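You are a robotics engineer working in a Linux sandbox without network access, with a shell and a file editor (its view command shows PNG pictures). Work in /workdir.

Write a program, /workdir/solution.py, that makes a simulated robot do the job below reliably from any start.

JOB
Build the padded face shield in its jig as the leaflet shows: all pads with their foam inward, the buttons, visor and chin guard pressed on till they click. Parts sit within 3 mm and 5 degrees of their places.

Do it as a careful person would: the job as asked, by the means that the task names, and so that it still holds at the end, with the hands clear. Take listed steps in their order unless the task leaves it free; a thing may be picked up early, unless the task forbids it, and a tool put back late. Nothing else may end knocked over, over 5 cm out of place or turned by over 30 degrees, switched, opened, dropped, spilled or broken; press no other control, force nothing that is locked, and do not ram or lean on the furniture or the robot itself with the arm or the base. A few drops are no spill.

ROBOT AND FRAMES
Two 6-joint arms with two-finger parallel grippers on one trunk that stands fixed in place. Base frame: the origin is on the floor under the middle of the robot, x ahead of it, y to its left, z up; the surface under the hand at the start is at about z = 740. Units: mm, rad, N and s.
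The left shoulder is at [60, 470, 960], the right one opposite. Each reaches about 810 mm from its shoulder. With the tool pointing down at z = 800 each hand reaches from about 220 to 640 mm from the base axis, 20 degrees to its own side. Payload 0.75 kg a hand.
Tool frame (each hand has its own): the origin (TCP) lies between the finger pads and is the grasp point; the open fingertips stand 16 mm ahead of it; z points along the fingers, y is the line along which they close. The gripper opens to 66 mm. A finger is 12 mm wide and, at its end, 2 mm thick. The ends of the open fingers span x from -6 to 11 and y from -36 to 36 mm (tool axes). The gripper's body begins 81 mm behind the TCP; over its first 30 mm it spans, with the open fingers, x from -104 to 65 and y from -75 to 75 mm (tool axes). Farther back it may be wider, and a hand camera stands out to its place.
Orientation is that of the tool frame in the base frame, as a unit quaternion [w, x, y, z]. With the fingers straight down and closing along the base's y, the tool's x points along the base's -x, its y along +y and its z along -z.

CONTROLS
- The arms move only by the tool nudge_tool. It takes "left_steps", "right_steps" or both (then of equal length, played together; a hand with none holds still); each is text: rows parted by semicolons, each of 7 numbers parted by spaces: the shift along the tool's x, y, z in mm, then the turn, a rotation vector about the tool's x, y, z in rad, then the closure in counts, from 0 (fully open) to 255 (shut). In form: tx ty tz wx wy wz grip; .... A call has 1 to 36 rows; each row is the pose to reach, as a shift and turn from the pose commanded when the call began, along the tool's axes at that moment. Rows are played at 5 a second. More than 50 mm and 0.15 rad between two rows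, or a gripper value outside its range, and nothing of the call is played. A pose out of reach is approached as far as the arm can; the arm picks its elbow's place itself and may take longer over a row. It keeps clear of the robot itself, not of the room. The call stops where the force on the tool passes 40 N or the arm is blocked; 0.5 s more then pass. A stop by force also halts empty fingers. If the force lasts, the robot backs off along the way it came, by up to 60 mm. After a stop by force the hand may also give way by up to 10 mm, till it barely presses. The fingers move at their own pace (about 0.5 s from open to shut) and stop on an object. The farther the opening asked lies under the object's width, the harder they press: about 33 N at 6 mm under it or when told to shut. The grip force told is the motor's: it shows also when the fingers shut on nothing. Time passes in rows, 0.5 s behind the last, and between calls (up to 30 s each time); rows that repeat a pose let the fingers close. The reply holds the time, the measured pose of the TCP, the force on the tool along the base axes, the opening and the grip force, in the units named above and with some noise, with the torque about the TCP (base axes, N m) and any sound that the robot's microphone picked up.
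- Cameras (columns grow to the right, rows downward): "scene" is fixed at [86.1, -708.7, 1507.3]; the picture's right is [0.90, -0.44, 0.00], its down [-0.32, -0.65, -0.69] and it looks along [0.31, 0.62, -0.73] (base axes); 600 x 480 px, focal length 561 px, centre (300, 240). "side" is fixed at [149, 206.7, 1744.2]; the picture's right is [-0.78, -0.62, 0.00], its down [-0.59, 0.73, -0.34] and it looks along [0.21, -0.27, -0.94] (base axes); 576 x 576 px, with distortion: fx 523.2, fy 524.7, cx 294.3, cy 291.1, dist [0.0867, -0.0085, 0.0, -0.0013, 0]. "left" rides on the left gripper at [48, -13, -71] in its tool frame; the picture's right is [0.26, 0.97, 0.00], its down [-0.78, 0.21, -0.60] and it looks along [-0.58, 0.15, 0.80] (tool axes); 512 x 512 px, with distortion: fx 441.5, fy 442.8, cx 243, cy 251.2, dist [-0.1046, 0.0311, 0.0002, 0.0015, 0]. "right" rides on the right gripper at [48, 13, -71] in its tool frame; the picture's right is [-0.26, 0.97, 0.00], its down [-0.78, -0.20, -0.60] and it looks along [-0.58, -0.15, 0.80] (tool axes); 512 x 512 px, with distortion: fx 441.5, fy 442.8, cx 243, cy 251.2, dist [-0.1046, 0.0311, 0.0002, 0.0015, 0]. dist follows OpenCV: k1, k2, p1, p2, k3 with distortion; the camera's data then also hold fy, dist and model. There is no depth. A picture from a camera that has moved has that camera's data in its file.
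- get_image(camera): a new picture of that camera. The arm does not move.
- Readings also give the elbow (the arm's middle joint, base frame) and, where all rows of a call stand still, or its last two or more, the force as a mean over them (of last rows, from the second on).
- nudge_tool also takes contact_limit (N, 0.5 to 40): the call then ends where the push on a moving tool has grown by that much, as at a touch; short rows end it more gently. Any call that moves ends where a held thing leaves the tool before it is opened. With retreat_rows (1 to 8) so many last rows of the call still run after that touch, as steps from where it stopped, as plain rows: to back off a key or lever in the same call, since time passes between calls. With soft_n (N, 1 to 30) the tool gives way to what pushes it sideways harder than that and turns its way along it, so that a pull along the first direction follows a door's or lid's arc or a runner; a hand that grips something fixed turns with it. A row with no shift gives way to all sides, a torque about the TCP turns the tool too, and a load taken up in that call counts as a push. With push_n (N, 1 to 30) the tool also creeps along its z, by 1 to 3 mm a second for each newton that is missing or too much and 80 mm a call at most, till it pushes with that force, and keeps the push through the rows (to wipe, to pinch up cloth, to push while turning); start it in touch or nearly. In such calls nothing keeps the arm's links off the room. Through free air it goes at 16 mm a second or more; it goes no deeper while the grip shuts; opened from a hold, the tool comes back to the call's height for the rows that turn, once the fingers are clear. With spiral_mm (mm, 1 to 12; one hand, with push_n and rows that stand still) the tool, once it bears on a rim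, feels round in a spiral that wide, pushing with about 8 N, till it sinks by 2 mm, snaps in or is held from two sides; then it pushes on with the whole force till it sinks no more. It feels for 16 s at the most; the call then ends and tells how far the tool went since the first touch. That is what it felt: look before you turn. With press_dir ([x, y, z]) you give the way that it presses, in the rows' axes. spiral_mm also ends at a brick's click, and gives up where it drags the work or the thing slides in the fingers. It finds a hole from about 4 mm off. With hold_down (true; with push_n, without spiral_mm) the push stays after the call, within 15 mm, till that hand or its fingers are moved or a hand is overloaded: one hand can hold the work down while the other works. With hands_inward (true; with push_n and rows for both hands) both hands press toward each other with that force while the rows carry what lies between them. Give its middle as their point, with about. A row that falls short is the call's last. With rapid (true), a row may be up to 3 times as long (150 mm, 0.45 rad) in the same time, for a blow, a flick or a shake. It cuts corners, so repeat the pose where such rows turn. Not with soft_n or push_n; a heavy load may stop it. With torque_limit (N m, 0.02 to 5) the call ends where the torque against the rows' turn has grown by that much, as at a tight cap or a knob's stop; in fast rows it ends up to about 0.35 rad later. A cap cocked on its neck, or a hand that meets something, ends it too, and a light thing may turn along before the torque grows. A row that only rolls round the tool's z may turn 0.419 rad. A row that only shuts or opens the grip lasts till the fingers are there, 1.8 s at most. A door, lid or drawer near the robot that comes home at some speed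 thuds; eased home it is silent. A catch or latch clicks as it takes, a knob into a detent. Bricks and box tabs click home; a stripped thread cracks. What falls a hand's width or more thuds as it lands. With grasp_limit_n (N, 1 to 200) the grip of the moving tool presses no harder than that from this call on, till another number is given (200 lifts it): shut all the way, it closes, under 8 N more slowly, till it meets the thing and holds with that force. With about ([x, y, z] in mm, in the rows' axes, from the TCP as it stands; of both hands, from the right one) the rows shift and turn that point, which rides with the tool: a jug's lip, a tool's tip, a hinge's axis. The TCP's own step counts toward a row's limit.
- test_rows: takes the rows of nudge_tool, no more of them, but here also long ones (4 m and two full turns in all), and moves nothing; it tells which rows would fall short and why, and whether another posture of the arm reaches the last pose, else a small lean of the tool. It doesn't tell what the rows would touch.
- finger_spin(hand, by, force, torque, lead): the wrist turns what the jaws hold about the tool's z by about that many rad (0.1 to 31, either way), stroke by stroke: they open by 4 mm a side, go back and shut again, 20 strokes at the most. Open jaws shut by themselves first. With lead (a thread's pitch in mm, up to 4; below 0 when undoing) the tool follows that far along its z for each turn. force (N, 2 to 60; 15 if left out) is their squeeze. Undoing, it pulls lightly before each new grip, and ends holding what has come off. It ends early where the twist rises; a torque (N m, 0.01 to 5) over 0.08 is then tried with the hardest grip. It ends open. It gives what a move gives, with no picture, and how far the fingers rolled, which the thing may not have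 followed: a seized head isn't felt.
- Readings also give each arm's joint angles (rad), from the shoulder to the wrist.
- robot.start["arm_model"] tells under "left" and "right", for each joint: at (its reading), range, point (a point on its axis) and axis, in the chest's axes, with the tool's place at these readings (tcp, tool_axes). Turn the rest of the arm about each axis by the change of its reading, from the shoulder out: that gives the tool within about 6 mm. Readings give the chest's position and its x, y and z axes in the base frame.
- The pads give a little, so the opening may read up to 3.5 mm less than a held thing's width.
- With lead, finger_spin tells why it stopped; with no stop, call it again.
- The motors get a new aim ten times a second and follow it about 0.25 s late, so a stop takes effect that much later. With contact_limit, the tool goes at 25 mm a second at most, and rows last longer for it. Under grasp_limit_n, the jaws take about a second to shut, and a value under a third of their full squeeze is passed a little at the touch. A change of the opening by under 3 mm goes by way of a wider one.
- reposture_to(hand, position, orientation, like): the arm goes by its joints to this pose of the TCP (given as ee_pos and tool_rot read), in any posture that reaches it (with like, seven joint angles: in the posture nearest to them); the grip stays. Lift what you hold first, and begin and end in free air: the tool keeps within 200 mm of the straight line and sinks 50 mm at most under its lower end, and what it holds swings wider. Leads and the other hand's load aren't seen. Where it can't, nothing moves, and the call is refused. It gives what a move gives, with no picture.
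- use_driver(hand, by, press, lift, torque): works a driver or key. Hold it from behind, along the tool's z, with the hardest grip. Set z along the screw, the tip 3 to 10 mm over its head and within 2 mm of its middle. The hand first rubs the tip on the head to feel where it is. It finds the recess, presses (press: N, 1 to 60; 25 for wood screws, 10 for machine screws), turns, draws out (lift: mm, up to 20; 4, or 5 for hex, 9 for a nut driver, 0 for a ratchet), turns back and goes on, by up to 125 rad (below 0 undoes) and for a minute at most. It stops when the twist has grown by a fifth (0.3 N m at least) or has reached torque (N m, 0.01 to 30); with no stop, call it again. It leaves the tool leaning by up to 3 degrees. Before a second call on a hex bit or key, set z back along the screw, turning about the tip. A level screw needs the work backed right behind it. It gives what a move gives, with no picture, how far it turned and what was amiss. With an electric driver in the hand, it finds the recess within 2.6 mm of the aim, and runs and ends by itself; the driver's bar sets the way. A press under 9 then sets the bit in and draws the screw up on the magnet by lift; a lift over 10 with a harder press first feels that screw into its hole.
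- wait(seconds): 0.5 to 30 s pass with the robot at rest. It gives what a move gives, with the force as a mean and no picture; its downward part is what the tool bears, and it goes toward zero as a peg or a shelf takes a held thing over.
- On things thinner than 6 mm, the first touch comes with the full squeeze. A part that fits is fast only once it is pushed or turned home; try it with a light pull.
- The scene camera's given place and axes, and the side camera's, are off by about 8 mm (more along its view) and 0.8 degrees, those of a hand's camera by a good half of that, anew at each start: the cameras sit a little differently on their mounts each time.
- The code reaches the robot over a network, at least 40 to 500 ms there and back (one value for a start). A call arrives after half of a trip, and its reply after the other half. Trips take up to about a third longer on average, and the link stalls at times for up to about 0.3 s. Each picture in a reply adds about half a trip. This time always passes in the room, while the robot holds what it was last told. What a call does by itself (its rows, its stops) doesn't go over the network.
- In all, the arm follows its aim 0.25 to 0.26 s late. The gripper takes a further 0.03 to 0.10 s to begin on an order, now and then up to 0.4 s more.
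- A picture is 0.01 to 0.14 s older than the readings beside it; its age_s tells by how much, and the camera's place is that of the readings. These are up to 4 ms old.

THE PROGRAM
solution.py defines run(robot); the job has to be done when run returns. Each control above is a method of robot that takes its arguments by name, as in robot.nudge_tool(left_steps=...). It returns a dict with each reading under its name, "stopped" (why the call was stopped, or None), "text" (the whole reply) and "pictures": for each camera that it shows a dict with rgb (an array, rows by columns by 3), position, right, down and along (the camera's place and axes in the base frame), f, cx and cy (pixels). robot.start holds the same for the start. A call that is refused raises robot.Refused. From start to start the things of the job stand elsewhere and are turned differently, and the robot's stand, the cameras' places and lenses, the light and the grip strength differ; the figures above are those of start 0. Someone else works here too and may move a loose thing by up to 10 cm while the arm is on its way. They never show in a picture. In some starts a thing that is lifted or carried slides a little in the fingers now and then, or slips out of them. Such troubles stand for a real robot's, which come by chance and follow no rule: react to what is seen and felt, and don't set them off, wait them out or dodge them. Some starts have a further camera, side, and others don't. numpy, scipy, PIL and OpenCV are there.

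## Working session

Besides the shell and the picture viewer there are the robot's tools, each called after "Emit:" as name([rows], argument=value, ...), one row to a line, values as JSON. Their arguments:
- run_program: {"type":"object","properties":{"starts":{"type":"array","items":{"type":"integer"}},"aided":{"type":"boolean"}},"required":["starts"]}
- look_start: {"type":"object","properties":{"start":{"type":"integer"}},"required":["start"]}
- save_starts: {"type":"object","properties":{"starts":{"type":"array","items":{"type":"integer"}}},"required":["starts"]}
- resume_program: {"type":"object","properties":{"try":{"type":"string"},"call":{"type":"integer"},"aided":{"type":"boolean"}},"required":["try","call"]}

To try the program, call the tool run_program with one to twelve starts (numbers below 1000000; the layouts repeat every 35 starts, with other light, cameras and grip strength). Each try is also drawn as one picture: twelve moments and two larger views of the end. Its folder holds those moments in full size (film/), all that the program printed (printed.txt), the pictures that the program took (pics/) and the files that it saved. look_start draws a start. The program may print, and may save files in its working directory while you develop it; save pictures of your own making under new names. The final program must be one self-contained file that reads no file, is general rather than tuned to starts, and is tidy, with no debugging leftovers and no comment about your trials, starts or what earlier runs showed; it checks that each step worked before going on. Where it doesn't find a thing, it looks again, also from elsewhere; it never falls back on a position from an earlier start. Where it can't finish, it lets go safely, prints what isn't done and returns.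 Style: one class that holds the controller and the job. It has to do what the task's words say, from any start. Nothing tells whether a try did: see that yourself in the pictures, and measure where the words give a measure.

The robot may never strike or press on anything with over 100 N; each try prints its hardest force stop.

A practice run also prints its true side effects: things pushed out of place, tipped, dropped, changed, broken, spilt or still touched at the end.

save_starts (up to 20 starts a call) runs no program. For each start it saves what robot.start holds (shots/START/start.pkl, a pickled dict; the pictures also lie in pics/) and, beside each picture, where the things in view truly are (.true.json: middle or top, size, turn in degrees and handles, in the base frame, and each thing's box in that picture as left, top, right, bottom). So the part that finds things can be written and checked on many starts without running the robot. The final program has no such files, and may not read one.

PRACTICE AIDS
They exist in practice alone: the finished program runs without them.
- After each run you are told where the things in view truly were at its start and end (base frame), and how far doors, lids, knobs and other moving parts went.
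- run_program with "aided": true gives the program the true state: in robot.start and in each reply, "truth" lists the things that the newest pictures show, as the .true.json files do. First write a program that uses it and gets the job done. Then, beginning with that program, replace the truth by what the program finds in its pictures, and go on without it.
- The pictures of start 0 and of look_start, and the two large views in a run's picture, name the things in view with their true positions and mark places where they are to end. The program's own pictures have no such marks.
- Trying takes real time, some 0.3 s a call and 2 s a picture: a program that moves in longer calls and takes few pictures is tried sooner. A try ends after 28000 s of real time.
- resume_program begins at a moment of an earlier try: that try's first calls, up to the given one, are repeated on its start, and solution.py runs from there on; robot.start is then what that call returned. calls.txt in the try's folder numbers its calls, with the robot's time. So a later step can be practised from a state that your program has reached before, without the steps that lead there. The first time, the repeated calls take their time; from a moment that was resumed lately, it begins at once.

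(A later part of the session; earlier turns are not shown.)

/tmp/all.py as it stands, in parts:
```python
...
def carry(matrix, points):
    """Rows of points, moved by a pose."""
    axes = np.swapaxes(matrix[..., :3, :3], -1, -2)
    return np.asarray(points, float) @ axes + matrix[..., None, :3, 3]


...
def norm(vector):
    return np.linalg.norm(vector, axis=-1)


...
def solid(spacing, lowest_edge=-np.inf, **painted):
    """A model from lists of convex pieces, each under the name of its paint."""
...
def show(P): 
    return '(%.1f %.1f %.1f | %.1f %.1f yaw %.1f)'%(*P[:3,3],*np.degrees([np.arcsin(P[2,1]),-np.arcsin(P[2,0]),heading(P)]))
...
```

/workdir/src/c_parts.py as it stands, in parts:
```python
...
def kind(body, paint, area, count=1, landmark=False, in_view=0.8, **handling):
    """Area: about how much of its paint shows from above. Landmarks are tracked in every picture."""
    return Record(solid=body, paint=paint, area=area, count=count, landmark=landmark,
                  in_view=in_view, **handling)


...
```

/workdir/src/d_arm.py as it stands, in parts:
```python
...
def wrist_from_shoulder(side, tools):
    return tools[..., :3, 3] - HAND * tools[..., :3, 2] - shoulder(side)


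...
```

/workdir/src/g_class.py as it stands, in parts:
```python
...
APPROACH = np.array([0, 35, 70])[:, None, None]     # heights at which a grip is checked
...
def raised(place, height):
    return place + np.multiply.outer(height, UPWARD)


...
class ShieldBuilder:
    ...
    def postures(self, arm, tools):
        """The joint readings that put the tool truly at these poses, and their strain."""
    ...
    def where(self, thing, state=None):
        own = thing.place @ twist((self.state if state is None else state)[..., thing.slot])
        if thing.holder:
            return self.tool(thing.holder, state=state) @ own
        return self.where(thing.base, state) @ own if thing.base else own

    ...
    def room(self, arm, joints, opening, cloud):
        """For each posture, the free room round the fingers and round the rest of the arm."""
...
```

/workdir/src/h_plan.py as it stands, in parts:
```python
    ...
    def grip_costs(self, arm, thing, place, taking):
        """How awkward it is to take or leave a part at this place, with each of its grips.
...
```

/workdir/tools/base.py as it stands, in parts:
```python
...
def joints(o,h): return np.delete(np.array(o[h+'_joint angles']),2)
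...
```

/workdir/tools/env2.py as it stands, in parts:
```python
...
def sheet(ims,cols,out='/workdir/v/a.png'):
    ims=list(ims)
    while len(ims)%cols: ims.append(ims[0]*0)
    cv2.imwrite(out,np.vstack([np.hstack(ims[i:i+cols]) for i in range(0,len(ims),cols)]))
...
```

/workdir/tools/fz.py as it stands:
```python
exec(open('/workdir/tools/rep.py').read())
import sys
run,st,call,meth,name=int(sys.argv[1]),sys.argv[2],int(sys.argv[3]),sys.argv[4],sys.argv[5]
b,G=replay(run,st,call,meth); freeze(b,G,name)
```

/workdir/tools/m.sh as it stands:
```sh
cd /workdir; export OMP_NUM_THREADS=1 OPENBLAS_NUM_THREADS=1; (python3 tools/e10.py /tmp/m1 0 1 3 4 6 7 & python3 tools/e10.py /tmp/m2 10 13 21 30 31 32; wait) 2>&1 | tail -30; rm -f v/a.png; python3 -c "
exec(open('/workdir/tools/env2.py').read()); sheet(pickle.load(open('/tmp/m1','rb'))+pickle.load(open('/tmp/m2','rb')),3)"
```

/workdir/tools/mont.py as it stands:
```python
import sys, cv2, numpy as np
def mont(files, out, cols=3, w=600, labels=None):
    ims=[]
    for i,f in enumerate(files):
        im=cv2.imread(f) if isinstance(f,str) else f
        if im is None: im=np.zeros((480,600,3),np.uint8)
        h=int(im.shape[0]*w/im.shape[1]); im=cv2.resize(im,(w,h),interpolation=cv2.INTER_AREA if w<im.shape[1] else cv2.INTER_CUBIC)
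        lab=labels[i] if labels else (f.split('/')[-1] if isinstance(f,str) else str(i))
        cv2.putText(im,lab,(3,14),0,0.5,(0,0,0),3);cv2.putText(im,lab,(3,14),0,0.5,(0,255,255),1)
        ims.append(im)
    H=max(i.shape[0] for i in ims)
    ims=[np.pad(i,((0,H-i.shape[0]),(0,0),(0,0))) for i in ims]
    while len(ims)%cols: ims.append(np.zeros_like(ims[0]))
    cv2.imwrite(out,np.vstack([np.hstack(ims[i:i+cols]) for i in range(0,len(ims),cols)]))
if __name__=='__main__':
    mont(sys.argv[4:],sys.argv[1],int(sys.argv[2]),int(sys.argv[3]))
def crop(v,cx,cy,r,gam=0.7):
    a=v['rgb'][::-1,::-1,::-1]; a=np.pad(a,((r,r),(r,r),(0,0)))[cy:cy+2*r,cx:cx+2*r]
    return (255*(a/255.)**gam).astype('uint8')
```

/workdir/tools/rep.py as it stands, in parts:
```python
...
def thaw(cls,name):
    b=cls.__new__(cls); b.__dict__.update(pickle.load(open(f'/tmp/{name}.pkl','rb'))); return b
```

Emit:
run_program(starts=[3,4,5,20,6,7,8,9,10,11])

```text
start 3: the program ran to its end; ended at 1023 s after 633 calls; force stops 0; side effects: none; picture: runs/028_start3/film.png
truly, at the start (base frame, mm): shield frame middle [402.0, 320.0, 753.0], turned 88.0 degrees; back strap middle [645.0, 258.0, 747.0], turned 99.0 degrees; wide pad middle [335.0, -426.0, 749.0], turned 84.0 degrees; wide pad middle [389.0, -518.0, 749.0], turned -41.0 degrees; wide pad middle [549.0, -335.0, 749.0], turned 172.0 degrees; wide pad middle [323.0, -20.0, 749.0], turned -96.0 degrees; temple pad middle [352.0, -247.0, 749.0], turned -175.0 degrees; temple pad middle [365.0, -140.0, 749.0], turned 17.0 degrees; strap button middle [362.0, 129.0, 746.0], turned 131.0 degrees; strap button middle [479.0, -184.0, 746.0], turned 35.0 degrees; shield visor middle [659.0, -240.0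, 820.0], turned -121.0 degrees; chin guard middle [704.0, -389.0, 747.0], turned 167.0 degrees; clip packet middle [460.0, -580.0, 751.0], turned -95.0 degrees
truly, at the end (base frame, mm): shield frame middle [526.0, -21.0, 761.0], turned -91.0 degrees; back strap middle [427.0, -20.0, 763.0], turned -91.0 degrees; wide pad middle [561.0, -70.0, 759.0], turned -136.0 degrees; wide pad middle [563.0, 26.0, 759.0], turned -46.0 degrees; wide pad middle [410.0, -20.0, 763.0], turned 89.0 degrees; wide pad middle [582.0, -23.0, 759.0], turned -91.0 degrees; temple pad middle [517.0, 46.0, 759.0], turned -1.0 degrees; temple pad middle [513.0, -88.0, 759.0], turned 179.0 degrees; strap button middle [445.0, 52.0, 775.0], turned -124.0 degrees; strap button middle [442.0, -92.0, 775.0], turned 87.0 degrees; shield visor middle [580.0, -22.0, 831.0], turned -91.0 degrees; chin guard middle [600.0, -23.0, 911.0], turned -91.0 degrees; ear saver bundle middle [370.0, -630.0, 750.0], turned -86.0 degrees; clip packet middle [460.0, -580.0, 751.0], turned -95.0 degrees; elastic roll middle [460.0, -680.0, 750.0], turned -90.0 degrees; pad packet middle [560.0, -640.0, 751.0], turned -95.0 degrees
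calls 633 pics 151 cpu 179 setbacks 2 stuck 1 The face shield is built.

start 4: the program ran to its end; ended at 1108 s after 724 calls; force stops 0; side effects: none; picture: runs/028_start4/film.png
truly, at the start (base frame, mm): shield frame middle [392.0, 356.0, 753.0], turned 42.0 degrees; back strap middle [638.0, 304.0, 747.0], turned 118.0 degrees; wide pad middle [371.0, 91.0, 749.0], turned -75.0 degrees; wide pad middle [321.0, -289.0, 749.0], turned -123.0 degrees; wide pad middle [509.0, -130.0, 749.0], turned 43.0 degrees; wide pad middle [559.0, -229.0, 749.0], turned 97.0 degrees; temple pad middle [562.0, -304.0, 749.0], turned 81.0 degrees; temple pad middle [368.0, -72.0, 749.0], turned 23.0 degrees; strap button middle [361.0, -120.0, 746.0], turned 37.0 degrees; strap button middle [318.0, -118.0, 746.0], turned -156.0 degrees; shield visor middle [652.0, -116.0, 820.0], turned 103.0 degrees; chin guard middle [413.0, -389.0, 747.0], turned -171.0 degrees; clip packet middle [460.0, -480.0, 751.0], turned -95.0 degrees; ear saver bundle middle [370.0, -530.0, 750.0], turned -86.0 degrees
truly, at the end (base frame, mm): shield frame middle [526.0, 79.0, 761.0], turned -91.0 degrees; back strap middle [427.0, 80.0, 763.0], turned -91.0 degrees; wide pad middle [583.0, 78.0, 759.0], turned -91.0 degrees; wide pad middle [410.0, 81.0, 763.0], turned 89.0 degrees; wide pad middle [563.0, 126.0, 759.0], turned -46.0 degrees; wide pad middle [562.0, 30.0, 759.0], turned -136.0 degrees; temple pad middle [515.0, 12.0, 759.0], turned 179.0 degrees; temple pad middle [517.0, 146.0, 759.0], turned -1.0 degrees; strap button middle [443.0, 8.0, 775.0], turned -49.0 degrees; strap button middle [445.0, 152.0, 775.0], turned 130.0 degrees; shield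 visor middle [652.0, -116.0, 820.0], turned 103.0 degrees; chin guard middle [413.0, -389.0, 747.0], turned -171.0 degrees; ear saver bundle middle [370.0, -530.0, 750.0], turned -86.0 degrees; clip packet middle [460.0, -480.0, 751.0], turned -95.0 degrees; elastic roll middle [460.0, -580.0, 750.0], turned -90.0 degrees; pad packet middle [560.0, -540.0, 751.0], turned -95.0 degrees
calls 724 pics 165 cpu 216 setbacks 11 stuck 6 Not fitted: visor, chin guard.

start 5: the program ran to its end; ended at 1026 s after 564 calls; force stops 0; side effects: none; picture: runs/028_start5/film.png
truly, at the start (base frame, mm): shield frame middle [476.0, 227.0, 753.0], turned 89.0 degrees; back strap middle [685.0, 202.0, 747.0], turned -121.0 degrees; wide pad middle [326.0, -94.0, 749.0], turned 118.0 degrees; wide pad middle [450.0, -529.0, 749.0], turned 132.0 degrees; wide pad middle [480.0, -309.0, 749.0], turned 132.0 degrees; wide pad middle [386.0, -477.0, 749.0], turned -39.0 degrees; temple pad middle [411.0, -278.0, 749.0], turned 119.0 degrees; temple pad middle [691.0, -173.0, 749.0], turned 124.0 degrees; strap button middle [530.0, -263.0, 746.0], turned 37.0 degrees; strap button middle [484.0, 97.0, 746.0], turned 60.0 degrees; shield visor middle [629.0, -328.0, 820.0], turned -96.0 degrees; chin guard middle [437.0, -398.0, 747.0], turned 15.0 degrees
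truly, at the end (base frame, mm): shield frame middle [526.0, -70.0, 761.0], turned -90.0 degrees; back strap middle [427.0, -70.0, 763.0], turned -90.0 degrees; wide pad middle [562.0, -22.0, 759.0], turned -45.0 degrees; wide pad middle [582.0, -71.0, 759.0], turned -90.0 degrees; wide pad middle [562.0, -118.0, 759.0], turned -135.0 degrees; wide pad middle [410.0, -69.0, 763.0], turned 90.0 degrees; temple pad middle [515.0, -3.0, 759.0], turned 0.0 degrees; temple pad middle [691.0, -173.0, 749.0], turned 124.0 degrees; strap button middle [443.0, -142.0, 775.0], turned -170.0 degrees; strap button middle [443.0, 2.0, 775.0], turned 97.0 degrees; shield visor middle [629.0, -328.0, 820.0], turned -96.0 degrees; chin guard middle [437.0, -398.0, 747.0], turned 15.0 degrees; ear saver bundle middle [370.0, -680.0, 750.0], turned -86.0 degrees; clip packet middle [460.0, -630.0, 751.0], turned -95.0 degrees; elastic roll middle [460.0, -730.0, 750.0], turned -90.0 degrees
calls 564 pics 141 cpu 229 setbacks 8 stuck 1 Not fitted: temple pad, visor, chin guard.

start 20: the program ran to its end; ended at 1427 s after 701 calls; force stops 0; side effects: none; picture: runs/028_start20/film.png
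truly, at the start (base frame, mm): shield frame middle [443.0, 322.0, 753.0], turned 105.0 degrees; back strap middle [695.0, 266.0, 747.0], turned 114.0 degrees; wide pad middle [501.0, -138.0, 749.0], turned 77.0 degrees; wide pad middle [466.0, -196.0, 749.0], turned 75.0 degrees; wide pad middle [418.0, -308.0, 749.0], turned -156.0 degrees; wide pad middle [678.0, -254.0, 749.0], turned 17.0 degrees; temple pad middle [601.0, -275.0, 749.0], turned -60.0 degrees; temple pad middle [407.0, -379.0, 749.0], turned 85.0 degrees; strap button middle [373.0, -158.0, 746.0], turned -160.0 degrees; strap button middle [579.0, -222.0, 746.0], turned -81.0 degrees; shield visor middle [683.0, -148.0, 820.0], turned -179.0 degrees; chin guard middle [525.0, -340.0, 747.0], turned 79.0 degrees
truly, at the end (base frame, mm): shield frame middle [576.0, 30.0, 761.0], turned -90.0 degrees; back strap middle [477.0, 31.0, 763.0], turned -90.0 degrees; wide pad middle [633.0, 30.0, 759.0], turned -90.0 degrees; wide pad middle [613.0, 78.0, 759.0], turned -45.0 degrees; wide pad middle [418.0, -308.0, 749.0], turned -156.0 degrees; wide pad middle [678.0, -254.0, 749.0], turned 17.0 degrees; temple pad middle [601.0, -275.0, 749.0], turned -60.0 degrees; temple pad middle [407.0, -379.0, 749.0], turned 85.0 degrees; strap button middle [494.0, 103.0, 775.0], turned 151.0 degrees; strap button middle [493.0, -41.0, 775.0], turned -140.0 degrees; shield visor middle [683.0, -148.0, 820.0], turned -179.0 degrees; chin guard middle [525.0, -340.0, 747.0], turned 79.0 degrees; ear saver bundle middle [420.0, -580.0, 750.0], turned -86.0 degrees; clip packet middle [510.0, -530.0, 751.0], turned -95.0 degrees; elastic roll middle [510.0, -630.0, 750.0], turned -90.0 degrees
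calls 701 pics 182 cpu 314 setbacks 18 stuck 1 Not fitted: wide pad, wide pad, temple pad, temple pad, visor, chin guard.

start 6: the program ran to its end; ended at 951 s after 546 calls; force stops 0; side effects: none; picture: runs/028_start6/film.png
truly, at the start (base frame, mm): shield frame middle [401.0, 216.0, 753.0], turned -3.0 degrees; back strap middle [568.0, 140.0, 747.0], turned -90.0 degrees; wide pad middle [455.0, -219.0, 749.0], turned -29.0 degrees; wide pad middle [397.0, -270.0, 749.0], turned -173.0 degrees; wide pad middle [464.0, -349.0, 749.0], turned 159.0 degrees; wide pad middle [315.0, -268.0, 749.0], turned 19.0 degrees; temple pad middle [304.0, -14.0, 749.0], turned 71.0 degrees; temple pad middle [557.0, -222.0, 749.0], turned 13.0 degrees; strap button middle [296.0, -143.0, 746.0], turned 62.0 degrees; strap button middle [391.0, 78.0, 746.0], turned 117.0 degrees; shield visor middle [631.0, -350.0, 820.0], turned -155.0 degrees; chin guard middle [508.0, -491.0, 747.0], turned -149.0 degrees; leaflet middle [769.0, -38.0, 873.0], turned -84.0 degrees
truly, at the end (base frame, mm): shield frame middle [475.0, -71.0, 761.0], turned -90.0 degrees; back strap middle [376.0, -70.0, 763.0], turned -90.0 degrees; wide pad middle [511.0, -119.0, 759.0], turned -135.0 degrees; wide pad middle [512.0, -23.0, 759.0], turned -45.0 degrees; wide pad middle [359.0, -70.0, 763.0], turned 90.0 degrees; wide pad middle [531.0, -72.0, 759.0], turned -90.0 degrees; temple pad middle [463.0, -138.0, 759.0], turned 180.0 degrees; temple pad middle [466.0, -4.0, 759.0], turned 0.0 degrees; strap button middle [392.0, -142.0, 775.0], turned 65.0 degrees; strap button middle [393.0, 2.0, 775.0], turned 110.0 degrees; shield visor middle [529.0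, -71.0, 831.0], turned -91.0 degrees; chin guard middle [549.0, -71.0, 911.0], turned -91.0 degrees; clip packet middle [410.0, -630.0, 751.0], turned -95.0 degrees; ear saver bundle middle [320.0, -680.0, 750.0], turned -86.0 degrees; elastic roll middle [410.0, -730.0, 750.0], turned -90.0 degrees; pad packet middle [510.0, -690.0, 751.0], turned -95.0 degrees
calls 546 pics 135 cpu 157 setbacks 2 stuck 0 The face shield is built.

start 7: the program ran to its end; ended at 1010 s after 529 calls; force stops 0; side effects: none; picture: runs/028_start7/film.png
truly, at the start (base frame, mm): shield frame middle [360.0, 310.0, 753.0], turned -114.0 degrees; back strap middle [581.0, 298.0, 747.0], turned -127.0 degrees; wide pad middle [295.0, 38.0, 749.0], turned 179.0 degrees; wide pad middle [272.0, -179.0, 749.0], turned -26.0 degrees; wide pad middle [458.0, -159.0, 749.0], turned -18.0 degrees; wide pad middle [511.0, -178.0, 749.0], turned 98.0 degrees; temple pad middle [373.0, -472.0, 749.0], turned -155.0 degrees; temple pad middle [370.0, -266.0, 749.0], turned 100.0 degrees; strap button middle [519.0, 136.0, 746.0], turned -59.0 degrees; strap button middle [308.0, -110.0, 746.0], turned -128.0 degrees; shield visor middle [492.0, -321.0, 820.0], turned -27.0 degrees; chin guard middle [620.0, -172.0, 747.0], turned -34.0 degrees; clip packet middle [410.0, -580.0, 751.0], turned -95.0 degrees; pad packet middle [510.0, -640.0, 751.0], turned -95.0 degrees; ear saver bundle middle [320.0, -630.0, 750.0], turned -86.0 degrees; elastic roll middle [410.0, -680.0, 750.0], turned -90.0 degrees
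truly, at the end (base frame, mm): shield frame middle [476.0, -19.0, 761.0], turned -89.0 degrees; back strap middle [377.0, -21.0, 763.0], turned -89.0 degrees; wide pad middle [512.0, 29.0, 759.0], turned -44.0 degrees; wide pad middle [514.0, -65.0, 759.0], turned -134.0 degrees; wide pad middle [533.0, -18.0, 759.0], turned -89.0 degrees; wide pad middle [360.0, -20.0, 763.0], turned 91.0 degrees; temple pad middle [464.0, 48.0, 759.0], turned 1.0 degrees; temple pad middle [467.0, -86.0, 759.0], turned -179.0 degrees; strap button middle [392.0, 52.0, 775.0], turned -71.0 degrees; strap button middle [395.0, -92.0, 775.0], turned -90.0 degrees; shield visor middle [530.0, -18.0, 831.0], turned -89.0 degrees; chin guard middle [620.0, -172.0, 747.0], turned -34.0 degrees; clip packet middle [410.0, -580.0, 751.0], turned -95.0 degrees; ear saver bundle middle [320.0, -630.0, 750.0], turned -86.0 degrees; elastic roll middle [410.0, -680.0, 750.0], turned -90.0 degrees; pad packet middle [510.0, -640.0, 751.0], turned -95.0 degrees
calls 529 pics 135 cpu 203 setbacks 8 stuck 0 Not fitted: chin guard.

start 8: the program ran to its end; ended at 1232 s after 699 calls; force stops 0; side effects: none; picture: runs/028_start8/film.png
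truly, at the start (base frame, mm): shield frame middle [345.0, 297.0, 753.0], turned 72.0 degrees; back strap middle [715.0, 352.0, 747.0], turned -35.0 degrees; wide pad middle [454.0, -440.0, 749.0], turned -84.0 degrees; wide pad middle [515.0, -239.0, 749.0], turned 118.0 degrees; wide pad middle [378.0, -358.0, 749.0], turned 87.0 degrees; wide pad middle [329.0, -309.0, 749.0], turned 173.0 degrees; temple pad middle [313.0, -423.0, 749.0], turned 144.0 degrees; temple pad middle [582.0, -358.0, 749.0], turned 35.0 degrees; strap button middle [252.0, -136.0, 746.0], turned -155.0 degrees; strap button middle [504.0, 198.0, 746.0], turned -172.0 degrees; shield visor middle [626.0, -196.0, 820.0], turned 90.0 degrees; chin guard middle [346.0, -206.0, 747.0], turned -75.0 degrees; clip packet middle [410.0, -530.0, 751.0], turned -95.0 degrees
truly, at the end (base frame, mm): shield frame middle [475.0, 30.0, 761.0], turned -90.0 degrees; back strap middle [376.0, 31.0, 763.0], turned -90.0 degrees; wide pad middle [512.0, -17.0, 759.0], turned -135.0 degrees; wide pad middle [359.0, 32.0, 763.0], turned 90.0 degrees; wide pad middle [512.0, 77.0, 759.0], turned -45.0 degrees; wide pad middle [532.0, 29.0, 759.0], turned -90.0 degrees; temple pad middle [465.0, 97.0, 759.0], turned 0.0 degrees; temple pad middle [464.0, -37.0, 759.0], turned 180.0 degrees; strap button middle [392.0, -41.0, 775.0], turned -1.0 degrees; strap button middle [393.0, 103.0, 775.0], turned 101.0 degrees; shield visor middle [530.0, 29.0, 831.0], turned -90.0 degrees; chin guard middle [549.0, 29.0, 911.0], turned -91.0 degrees; ear saver bundle middle [320.0, -580.0, 750.0], turned -86.0 degrees; clip packet middle [410.0, -530.0, 751.0], turned -95.0 degrees; elastic roll middle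 [410.0, -630.0, 750.0], turned -90.0 degrees; pad packet middle [510.0, -590.0, 751.0], turned -95.0 degrees
calls 699 pics 157 cpu 195 setbacks 2 stuck 0 The face shield is built.

start 9: the program ran to its end; ended at 801 s after 540 calls; force stops 0; side effects: none; picture: runs/028_start9/film.png
truly, at the start (base frame, mm): shield frame middle [354.0, 267.0, 753.0], turned -93.0 degrees; back strap middle [570.0, 265.0, 747.0], turned 138.0 degrees; wide pad middle [363.0, -397.0, 749.0], turned -30.0 degrees; wide pad middle [378.0, -328.0, 749.0], turned -68.0 degrees; wide pad middle [312.0, -166.0, 749.0], turned 17.0 degrees; wide pad middle [392.0, -199.0, 749.0], turned -94.0 degrees; temple pad middle [296.0, -434.0, 749.0], turned -52.0 degrees; temple pad middle [559.0, -175.0, 749.0], turned 2.0 degrees; strap button middle [294.0, -36.0, 746.0], turned 108.0 degrees; strap button middle [309.0, -91.0, 746.0], turned -99.0 degrees; shield visor middle [540.0, -447.0, 820.0], turned 61.0 degrees; chin guard middle [444.0, -236.0, 747.0], turned -83.0 degrees; clip packet middle [410.0, -580.0, 751.0], turned -95.0 degrees; ear saver bundle middle [320.0, -630.0, 750.0], turned -86.0 degrees; pad packet middle [510.0, -640.0, 751.0], turned -95.0 degrees; elastic roll middle [410.0, -680.0, 750.0], turned -90.0 degrees
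truly, at the end (base frame, mm): shield frame middle [475.0, -20.0, 761.0], turned -91.0 degrees; back strap middle [377.0, -19.0, 763.0], turned -91.0 degrees; wide pad middle [512.0, -68.0, 759.0], turned -136.0 degrees; wide pad middle [532.0, -21.0, 759.0], turned -91.0 degrees; wide pad middle [512.0, 27.0, 759.0], turned -46.0 degrees; wide pad middle [360.0, -18.0, 763.0], turned 89.0 degrees; temple pad middle [464.0, -87.0, 759.0], turned 179.0 degrees; temple pad middle [465.0, 47.0, 759.0], turned -1.0 degrees; strap button middle [393.0, 53.0, 775.0], turned 94.0 degrees; strap button middle [392.0, -91.0, 775.0], turned -57.0 degrees; shield visor middle [530.0, -21.0, 831.0], turned -90.0 degrees; chin guard middle [549.0, -21.0, 911.0], turned -91.0 degrees; clip packet middle [410.0, -580.0, 751.0], turned -95.0 degrees; ear saver bundle middle [320.0, -630.0, 750.0], turned -86.0 degrees; elastic roll middle [410.0, -680.0, 750.0], turned -90.0 degrees; pad packet middle [510.0, -640.0, 751.0], turned -95.0 degrees
calls 540 pics 143 cpu 185 setbacks 0 stuck 2 The face shield is built.

start 10: the program ran to its end; ended at 1438 s after 774 calls; force stops 0; side effects: none; picture: runs/028_start10/film.png
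truly, at the start (base frame, mm): shield frame middle [438.0, 259.0, 753.0], turned -90.0 degrees; back strap middle [629.0, 147.0, 747.0], turned 75.0 degrees; wide pad middle [304.0, -123.0, 749.0], turned -81.0 degrees; wide pad middle [338.0, -577.0, 749.0], turned 83.0 degrees; wide pad middle [330.0, -479.0, 749.0], turned -58.0 degrees; wide pad middle [557.0, -456.0, 749.0], turned 120.0 degrees; temple pad middle [609.0, -443.0, 749.0], turned 107.0 degrees; temple pad middle [695.0, -295.0, 749.0], turned 86.0 degrees; strap button middle [537.0, 118.0, 746.0], turned -58.0 degrees; strap button middle [436.0, 131.0, 746.0], turned 0.0 degrees; shield visor middle [580.0, -314.0, 820.0], turned -100.0 degrees; chin guard middle [408.0, -252.0, 747.0], turned -45.0 degrees; clip packet middle [460.0, -630.0, 751.0], turned -95.0 degrees; ear saver bundle middle [370.0, -680.0, 750.0], turned -86.0 degrees
truly, at the end (base frame, mm): shield frame middle [526.0, -70.0, 761.0], turned -90.0 degrees; back strap middle [427.0, -70.0, 763.0], turned -90.0 degrees; wide pad middle [582.0, -71.0, 759.0], turned -90.0 degrees; wide pad middle [562.0, -118.0, 759.0], turned -135.0 degrees; wide pad middle [563.0, -23.0, 759.0], turned -45.0 degrees; wide pad middle [410.0, -70.0, 763.0], turned 90.0 degrees; temple pad middle [514.0, -3.0, 759.0], turned 0.0 degrees; temple pad middle [695.0, -295.0, 749.0], turned 86.0 degrees; strap button middle [443.0, 2.0, 775.0], turned -86.0 degrees; strap button middle [443.0, -142.0, 775.0], turned 71.0 degrees; shield visor middle [580.0, -314.0, 820.0], turned -100.0 degrees; chin guard middle [408.0, -252.0, 747.0], turned -45.0 degrees; ear saver bundle middle [370.0, -680.0, 750.0], turned -86.0 degrees; clip packet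 middle [460.0, -630.0, 751.0], turned -95.0 degrees; elastic roll middle [460.0, -730.0, 750.0], turned -90.0 degrees
calls 774 pics 191 cpu 334 setbacks 13 stuck 0 Not fitted: temple pad, visor, chin guard.

start 11: the program ran to its end; ended at 1729 s after 1011 calls; force stops 0; side effects: none; picture: runs/028_start11/film.png
truly, at the start (base frame, mm): shield frame middle [323.0, 331.0, 753.0], turned -52.0 degrees; back strap middle [586.0, 392.0, 747.0], turned -3.0 degrees; wide pad middle [529.0, -119.0, 749.0], turned -144.0 degrees; wide pad middle [539.0, -199.0, 749.0], turned 86.0 degrees; wide pad middle [259.0, -83.0, 749.0], turned 140.0 degrees; wide pad middle [439.0, -351.0, 749.0], turned -131.0 degrees; temple pad middle [307.0, -428.0, 749.0], turned 62.0 degrees; temple pad middle [384.0, -418.0, 749.0], turned -25.0 degrees; strap button middle [284.0, 94.0, 746.0], turned 48.0 degrees; strap button middle [552.0, 214.0, 746.0], turned 150.0 degrees; shield visor middle [654.0, -298.0, 820.0], turned 99.0 degrees; chin guard middle [407.0, -234.0, 747.0], turned 57.0 degrees
truly, at the end (base frame, mm): shield frame middle [467.0, 37.0, 761.0], turned -104.0 degrees; back strap middle [372.0, 60.0, 763.0], turned -104.0 degrees; wide pad middle [491.0, -18.0, 758.0], turned -149.0 degrees; wide pad middle [356.0, 63.0, 764.0], turned 76.0 degrees; wide pad middle [522.0, 23.0, 758.0], turned -104.0 degrees; wide pad middle [514.0, 75.0, 758.0], turned -59.0 degrees; temple pad middle [442.0, -26.0, 758.0], turned 166.0 degrees; temple pad middle [473.0, 105.0, 758.0], turned -14.0 degrees; strap button middle [404.0, 127.0, 775.0], turned 94.0 degrees; strap button middle [370.0, -13.0, 775.0], turned 115.0 degrees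; shield visor middle [598.0, 146.0, 820.0], turned -59.0 degrees; chin guard middle [407.0, -234.0, 747.0], turned 57.0 degrees; ear saver bundle middle [320.0, -580.0, 750.0], turned -86.0 degrees; clip packet middle [410.0, -530.0, 751.0], turned -95.0 degrees; elastic roll middle [410.0, -630.0, 750.0], turned -90.0 degrees; pad packet middle [510.0, -590.0, 751.0], turned -95.0 degrees
calls 1011 pics 238 cpu 450 setbacks 8 stuck 4 Not fitted: visor, chin guard.
```

```bash
cd /workdir; cat > tools/sb.sh <<'E'
#!/bin/bash
# setbacks of a run, with the last pick before each
for d in /workdir/runs/$1_start${2:-*}; do echo "== ${d##*_}"; awk '/=====/{p=$1" "$3" "$4" "$5} /^Setback|Traceback/{s=p" -> "substr($0,10,70); if(s!=o){if(n>1)print "      x"n; print "  "s; n=0} o=s; n++} END{if(n>1)print "      x"n}' $d/trace.txt; done
E
chmod +x tools/sb.sh; tools/sb.sh 028
```

```text
== start10
  #330 wide pad right -> the wide pad is not home.
  #384 wide pad right -> the wide pad is not home.
  #483 wide pad left -> the wide pad is not where it was.
  #483 wide pad left -> things are not where they were.
  #635 temple pad right -> the temple pad is not home.
  #693 temple pad right -> the temple pad cannot be reached.
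      x8
== start11
  #580 visor left cost -> the visor is not home.
  #648 visor left cost -> the visor cannot be lined up.
  #694 visor left cost -> the visor cannot be lined up.
  #746 visor left cost -> the visor cannot be lined up.
  #797 visor left cost -> the visor is not home.
  #871 visor left cost -> the visor cannot be lined up.
  #923 visor left cost -> the visor cannot be lined up.
  #964 visor left cost -> the visor cannot be lined up.
== start20
  #325 wide pad left -> the wide pad is not where it was.
  #325 wide pad left -> things are not where they were.
  #391 wide pad left -> the wide pad is not where it was.
  #402 wide pad left -> the wide pad is not where it was.
  #415 wide pad left -> the wide pad is not where it was.
  #426 wide pad left -> the wide pad is not where it was.
  #437 wide pad left -> the wide pad is not where it was.
  #511 wide pad left -> the wide pad is not home.
  #557 wide pad left -> the wide pad is not home.
  #593 wide pad left -> the wide pad is not home.
  #629 wide pad left -> the wide pad cannot be reached.
      x4
  #676 wide pad right -> the wide pad is not where it was.
  #676 wide pad right -> the wide pad cannot be reached.
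      x3
== start3
  #372 wide pad right -> the wide pad is not where it was.
  #372 wide pad right -> things are not where they were.
== start4
  #259 wide pad left -> the wide pad is not where it was.
  #343 wide pad left -> the wide pad is not where it was.
  #343 wide pad left -> things are not where they were.
  #645 temple pad left -> the visor cannot be reached.
      x8
== start5
  #483 temple pad right -> the temple pad cannot be reached.
      x8
== start6
  #169 button right cost -> the button is not where it was.
  #169 button right cost -> things are not where they were.
== start7
  #454 visor right cost -> the chin guard cannot be reached.
      x8
== start8
  #395 wide pad right -> the wide pad is not where it was.
  #395 wide pad right -> things are not where they were.
== start9
```

```bash
cd /workdir; for s in 4 5 7 10 20; do grep -m1 "stopover inf" runs/028_start$s/trace.txt; done; cat > /tmp/j.sh <<'E'
for s in "$@"; do n=$(grep -m1 "stopover inf" runs/028_start$s/trace.txt | sed 's/ *#\([0-9]*\).*/\1/'); OMP_NUM_THREADS=1 python3 tools/fz.py 28 $s $n stopover s$s; done
E
(bash /tmp/j.sh 4 5 20 & bash /tmp/j.sh 7 10; wait) 2>&1 | tail
```

```text
   #688 stopover inf [ 320. -239.]
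   #531 stopover inf [ 308. -640.]
   #491 stopover inf [ 272. -546.]
   #635 stopover inf [ 491. -372.]
   #659 stopover inf [369. -72.]
```

```bash
cd /workdir; cat > tools/why.py <<'E'
exec(open('/workdir/tools/env2.py').read())
from rep import thaw
ims=[]
for nm in sys.argv[1:]:
    b=thaw(ShieldBuilder,nm); thing,end=b.args; P=b.where(thing)
    print(nm,thing.name,show(P),'leave',[round(b.grip_costs(a,thing,end,False)[0].min(),1) for a in b.arms])
    for arm in b.arms:
        g=thing.kind.grips; tools=raised(P@g.tools,APPROACH); joints,costs=b.postures(arm,tools); costs=costs.max(0)[0]
        ok=np.flatnonzero(np.isfinite(costs))
        far=norm(wrist_from_shoulder(arm.side,tools)).max(0)[0]
        if not len(ok): print('  ',arm.name,'none reachable; least far %.0f'%far.min(),joints[0,0,far.argmin()]); continue
        for k in ok[np.argsort(costs[ok])][:6]:
            s='   %s k%d w%d lean %d cost %.1f'%(arm.name,k,g.width[k],(k%15)*7-49,costs[k])
            for name,cloud in (('clutter',b.clutter),('things',np.vstack([carry(b.where(t),t.solid.cloud) for t in b.things]))):
                r=b.room(arm,joints[:,0,k],g.opening[k],cloud); s+=' %s f %.1f b %.1f'%(name,r[0].min(),r[1].min())
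            print(s)
    im=np.full((380,630,3),255,np.uint8); px=lambda p:(int((560-p[1])/2),int((950-p[0])/2))
    for p in b.clutter[np.argsort(b.clutter[:,2])]: cv2.circle(im,px(p),3,cv2.applyColorMap(np.uint8([[(p[2]-740)*0.9]]),cv2.COLORMAP_JET)[0,0].tolist(),-1)
    for t in b.things:
        for p in carry(b.where(t),t.solid.cloud): cv2.circle(im,px(p),0,(0,0,255) if t is thing else (0,0,0),-1)
    cv2.putText(im,nm,(5,20),0,0.7,(0,0,0)); ims.append(im)
sheet(ims,2)
E
rm -f v/a.png; python3 tools/why.py s4 s5 s7 s10 s20
```

```text
s4 visor (623.0 -126.4 740.1 | -0.1 0.0 yaw -167.9) leave [np.float64(2.5), np.float64(4.9)]
   left none reachable; least far 703 [0.68 1.16 0.46 0.64 0.93 2.21]
   right k44 w1 lean 49 cost 0.7 clutter f 30.0 b 30.0 things f 0.8 b 3.5
   right k14 w1 lean 49 cost 0.8 clutter f 30.0 b 30.0 things f 0.3 b 3.2
   right k15 w1 lean -49 cost 1.0 clutter f 30.0 b 30.0 things f 4.8 b 4.0
   right k45 w1 lean -49 cost 1.0 clutter f 30.0 b 30.0 things f 5.4 b 3.5
s5 temple pad (688.8 -167.7 740.1 | -0.1 -0.0 yaw -55.1) leave [np.float64(inf), np.float64(1.1)]
   left none reachable; least far 742 [0.77 1.35 0.46 0.29 0.48 2.68]
   right k58 w24 lean 42 cost 1.0 clutter f 30.0 b 4.2 things f 5.9 b -42.6
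   right k31 w24 lean -42 cost 1.4 clutter f 30.0 b 23.4 things f 5.9 b -46.4
   right k30 w24 lean -49 cost 1.7 clutter f 30.0 b 12.2 things f 5.9 b -41.7
   right k57 w24 lean 35 cost 6.9 clutter f 30.0 b 21.3 things f 5.8 b -46.4
s7 chin guard (623.0 -175.6 740.1 | -0.0 0.0 yaw 55.3) leave [np.float64(2.1), np.float64(2.0)]
   left none reachable; least far 702 [ 0.95  1.36  0.45 -0.65  0.64 -2.31]
   right k159 w7 lean 14 cost 0.0 clutter f 30.0 b 30.0 things f 0.9 b -19.0
   right k169 w7 lean -21 cost 0.0 clutter f 30.0 b 30.0 things f 0.7 b -22.4
   right k160 w7 lean 21 cost 0.0 clutter f 30.0 b 30.0 things f 0.2 b -22.6
   right k170 w7 lean -14 cost 0.0 clutter f 30.0 b 30.0 things f 0.9 b -18.3
   right k138 w7 lean -28 cost 0.1 clutter f 30.0 b 30.0 things f 4.1 b -28.0
   right k131 w7 lean 28 cost 0.1 clutter f 30.0 b 30.0 things f 2.9 b -30.8
s10 temple pad (614.4 -436.9 740.0 | -0.1 0.0 yaw -72.1) leave [np.float64(2.6), np.float64(2.7)]
   left none reachable; least far 911 [0.98 1.33 0.45 0.41 0.56 2.59]
   right k36 w24 lean -7 cost 0.0 clutter f 30.0 b 30.0 things f 5.8 b -7.8
   right k22 w18 lean 0 cost 0.0 clutter f 30.0 b 30.0 things f 5.8 b -14.0
   right k35 w24 lean -14 cost 0.0 clutter f 30.0 b 30.0 things f 5.7 b -9.4
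   right k23 w18 lean 7 cost 0.0 clutter f 30.0 b 30.0 things f 5.6 b -15.0
   right k6 w18 lean -7 cost 0.0 clutter f 30.0 b 30.0 things f 5.6 b -6.3
   right k7 w18 lean 0 cost 0.0 clutter f 30.0 b 30.0 things f 5.8 b 4.1
s20 wide pad (679.7 -253.6 740.0 | -0.0 -0.0 yaw -163.5) leave [np.float64(10.2), np.float64(inf)]
   left none reachable; least far 821 [0.8  1.34 0.45 0.58 0.63 2.33]
   right k18 w18 lean -28 cost 0.1 clutter f 30.0 b 30.0 things f 5.5 b 4.4
   right k17 w18 lean -35 cost 0.6 clutter f 30.0 b 30.0 things f 5.5 b 8.1
   right k19 w18 lean -21 cost 2.9 clutter f 30.0 b 30.0 things f 5.5 b 2.0
```

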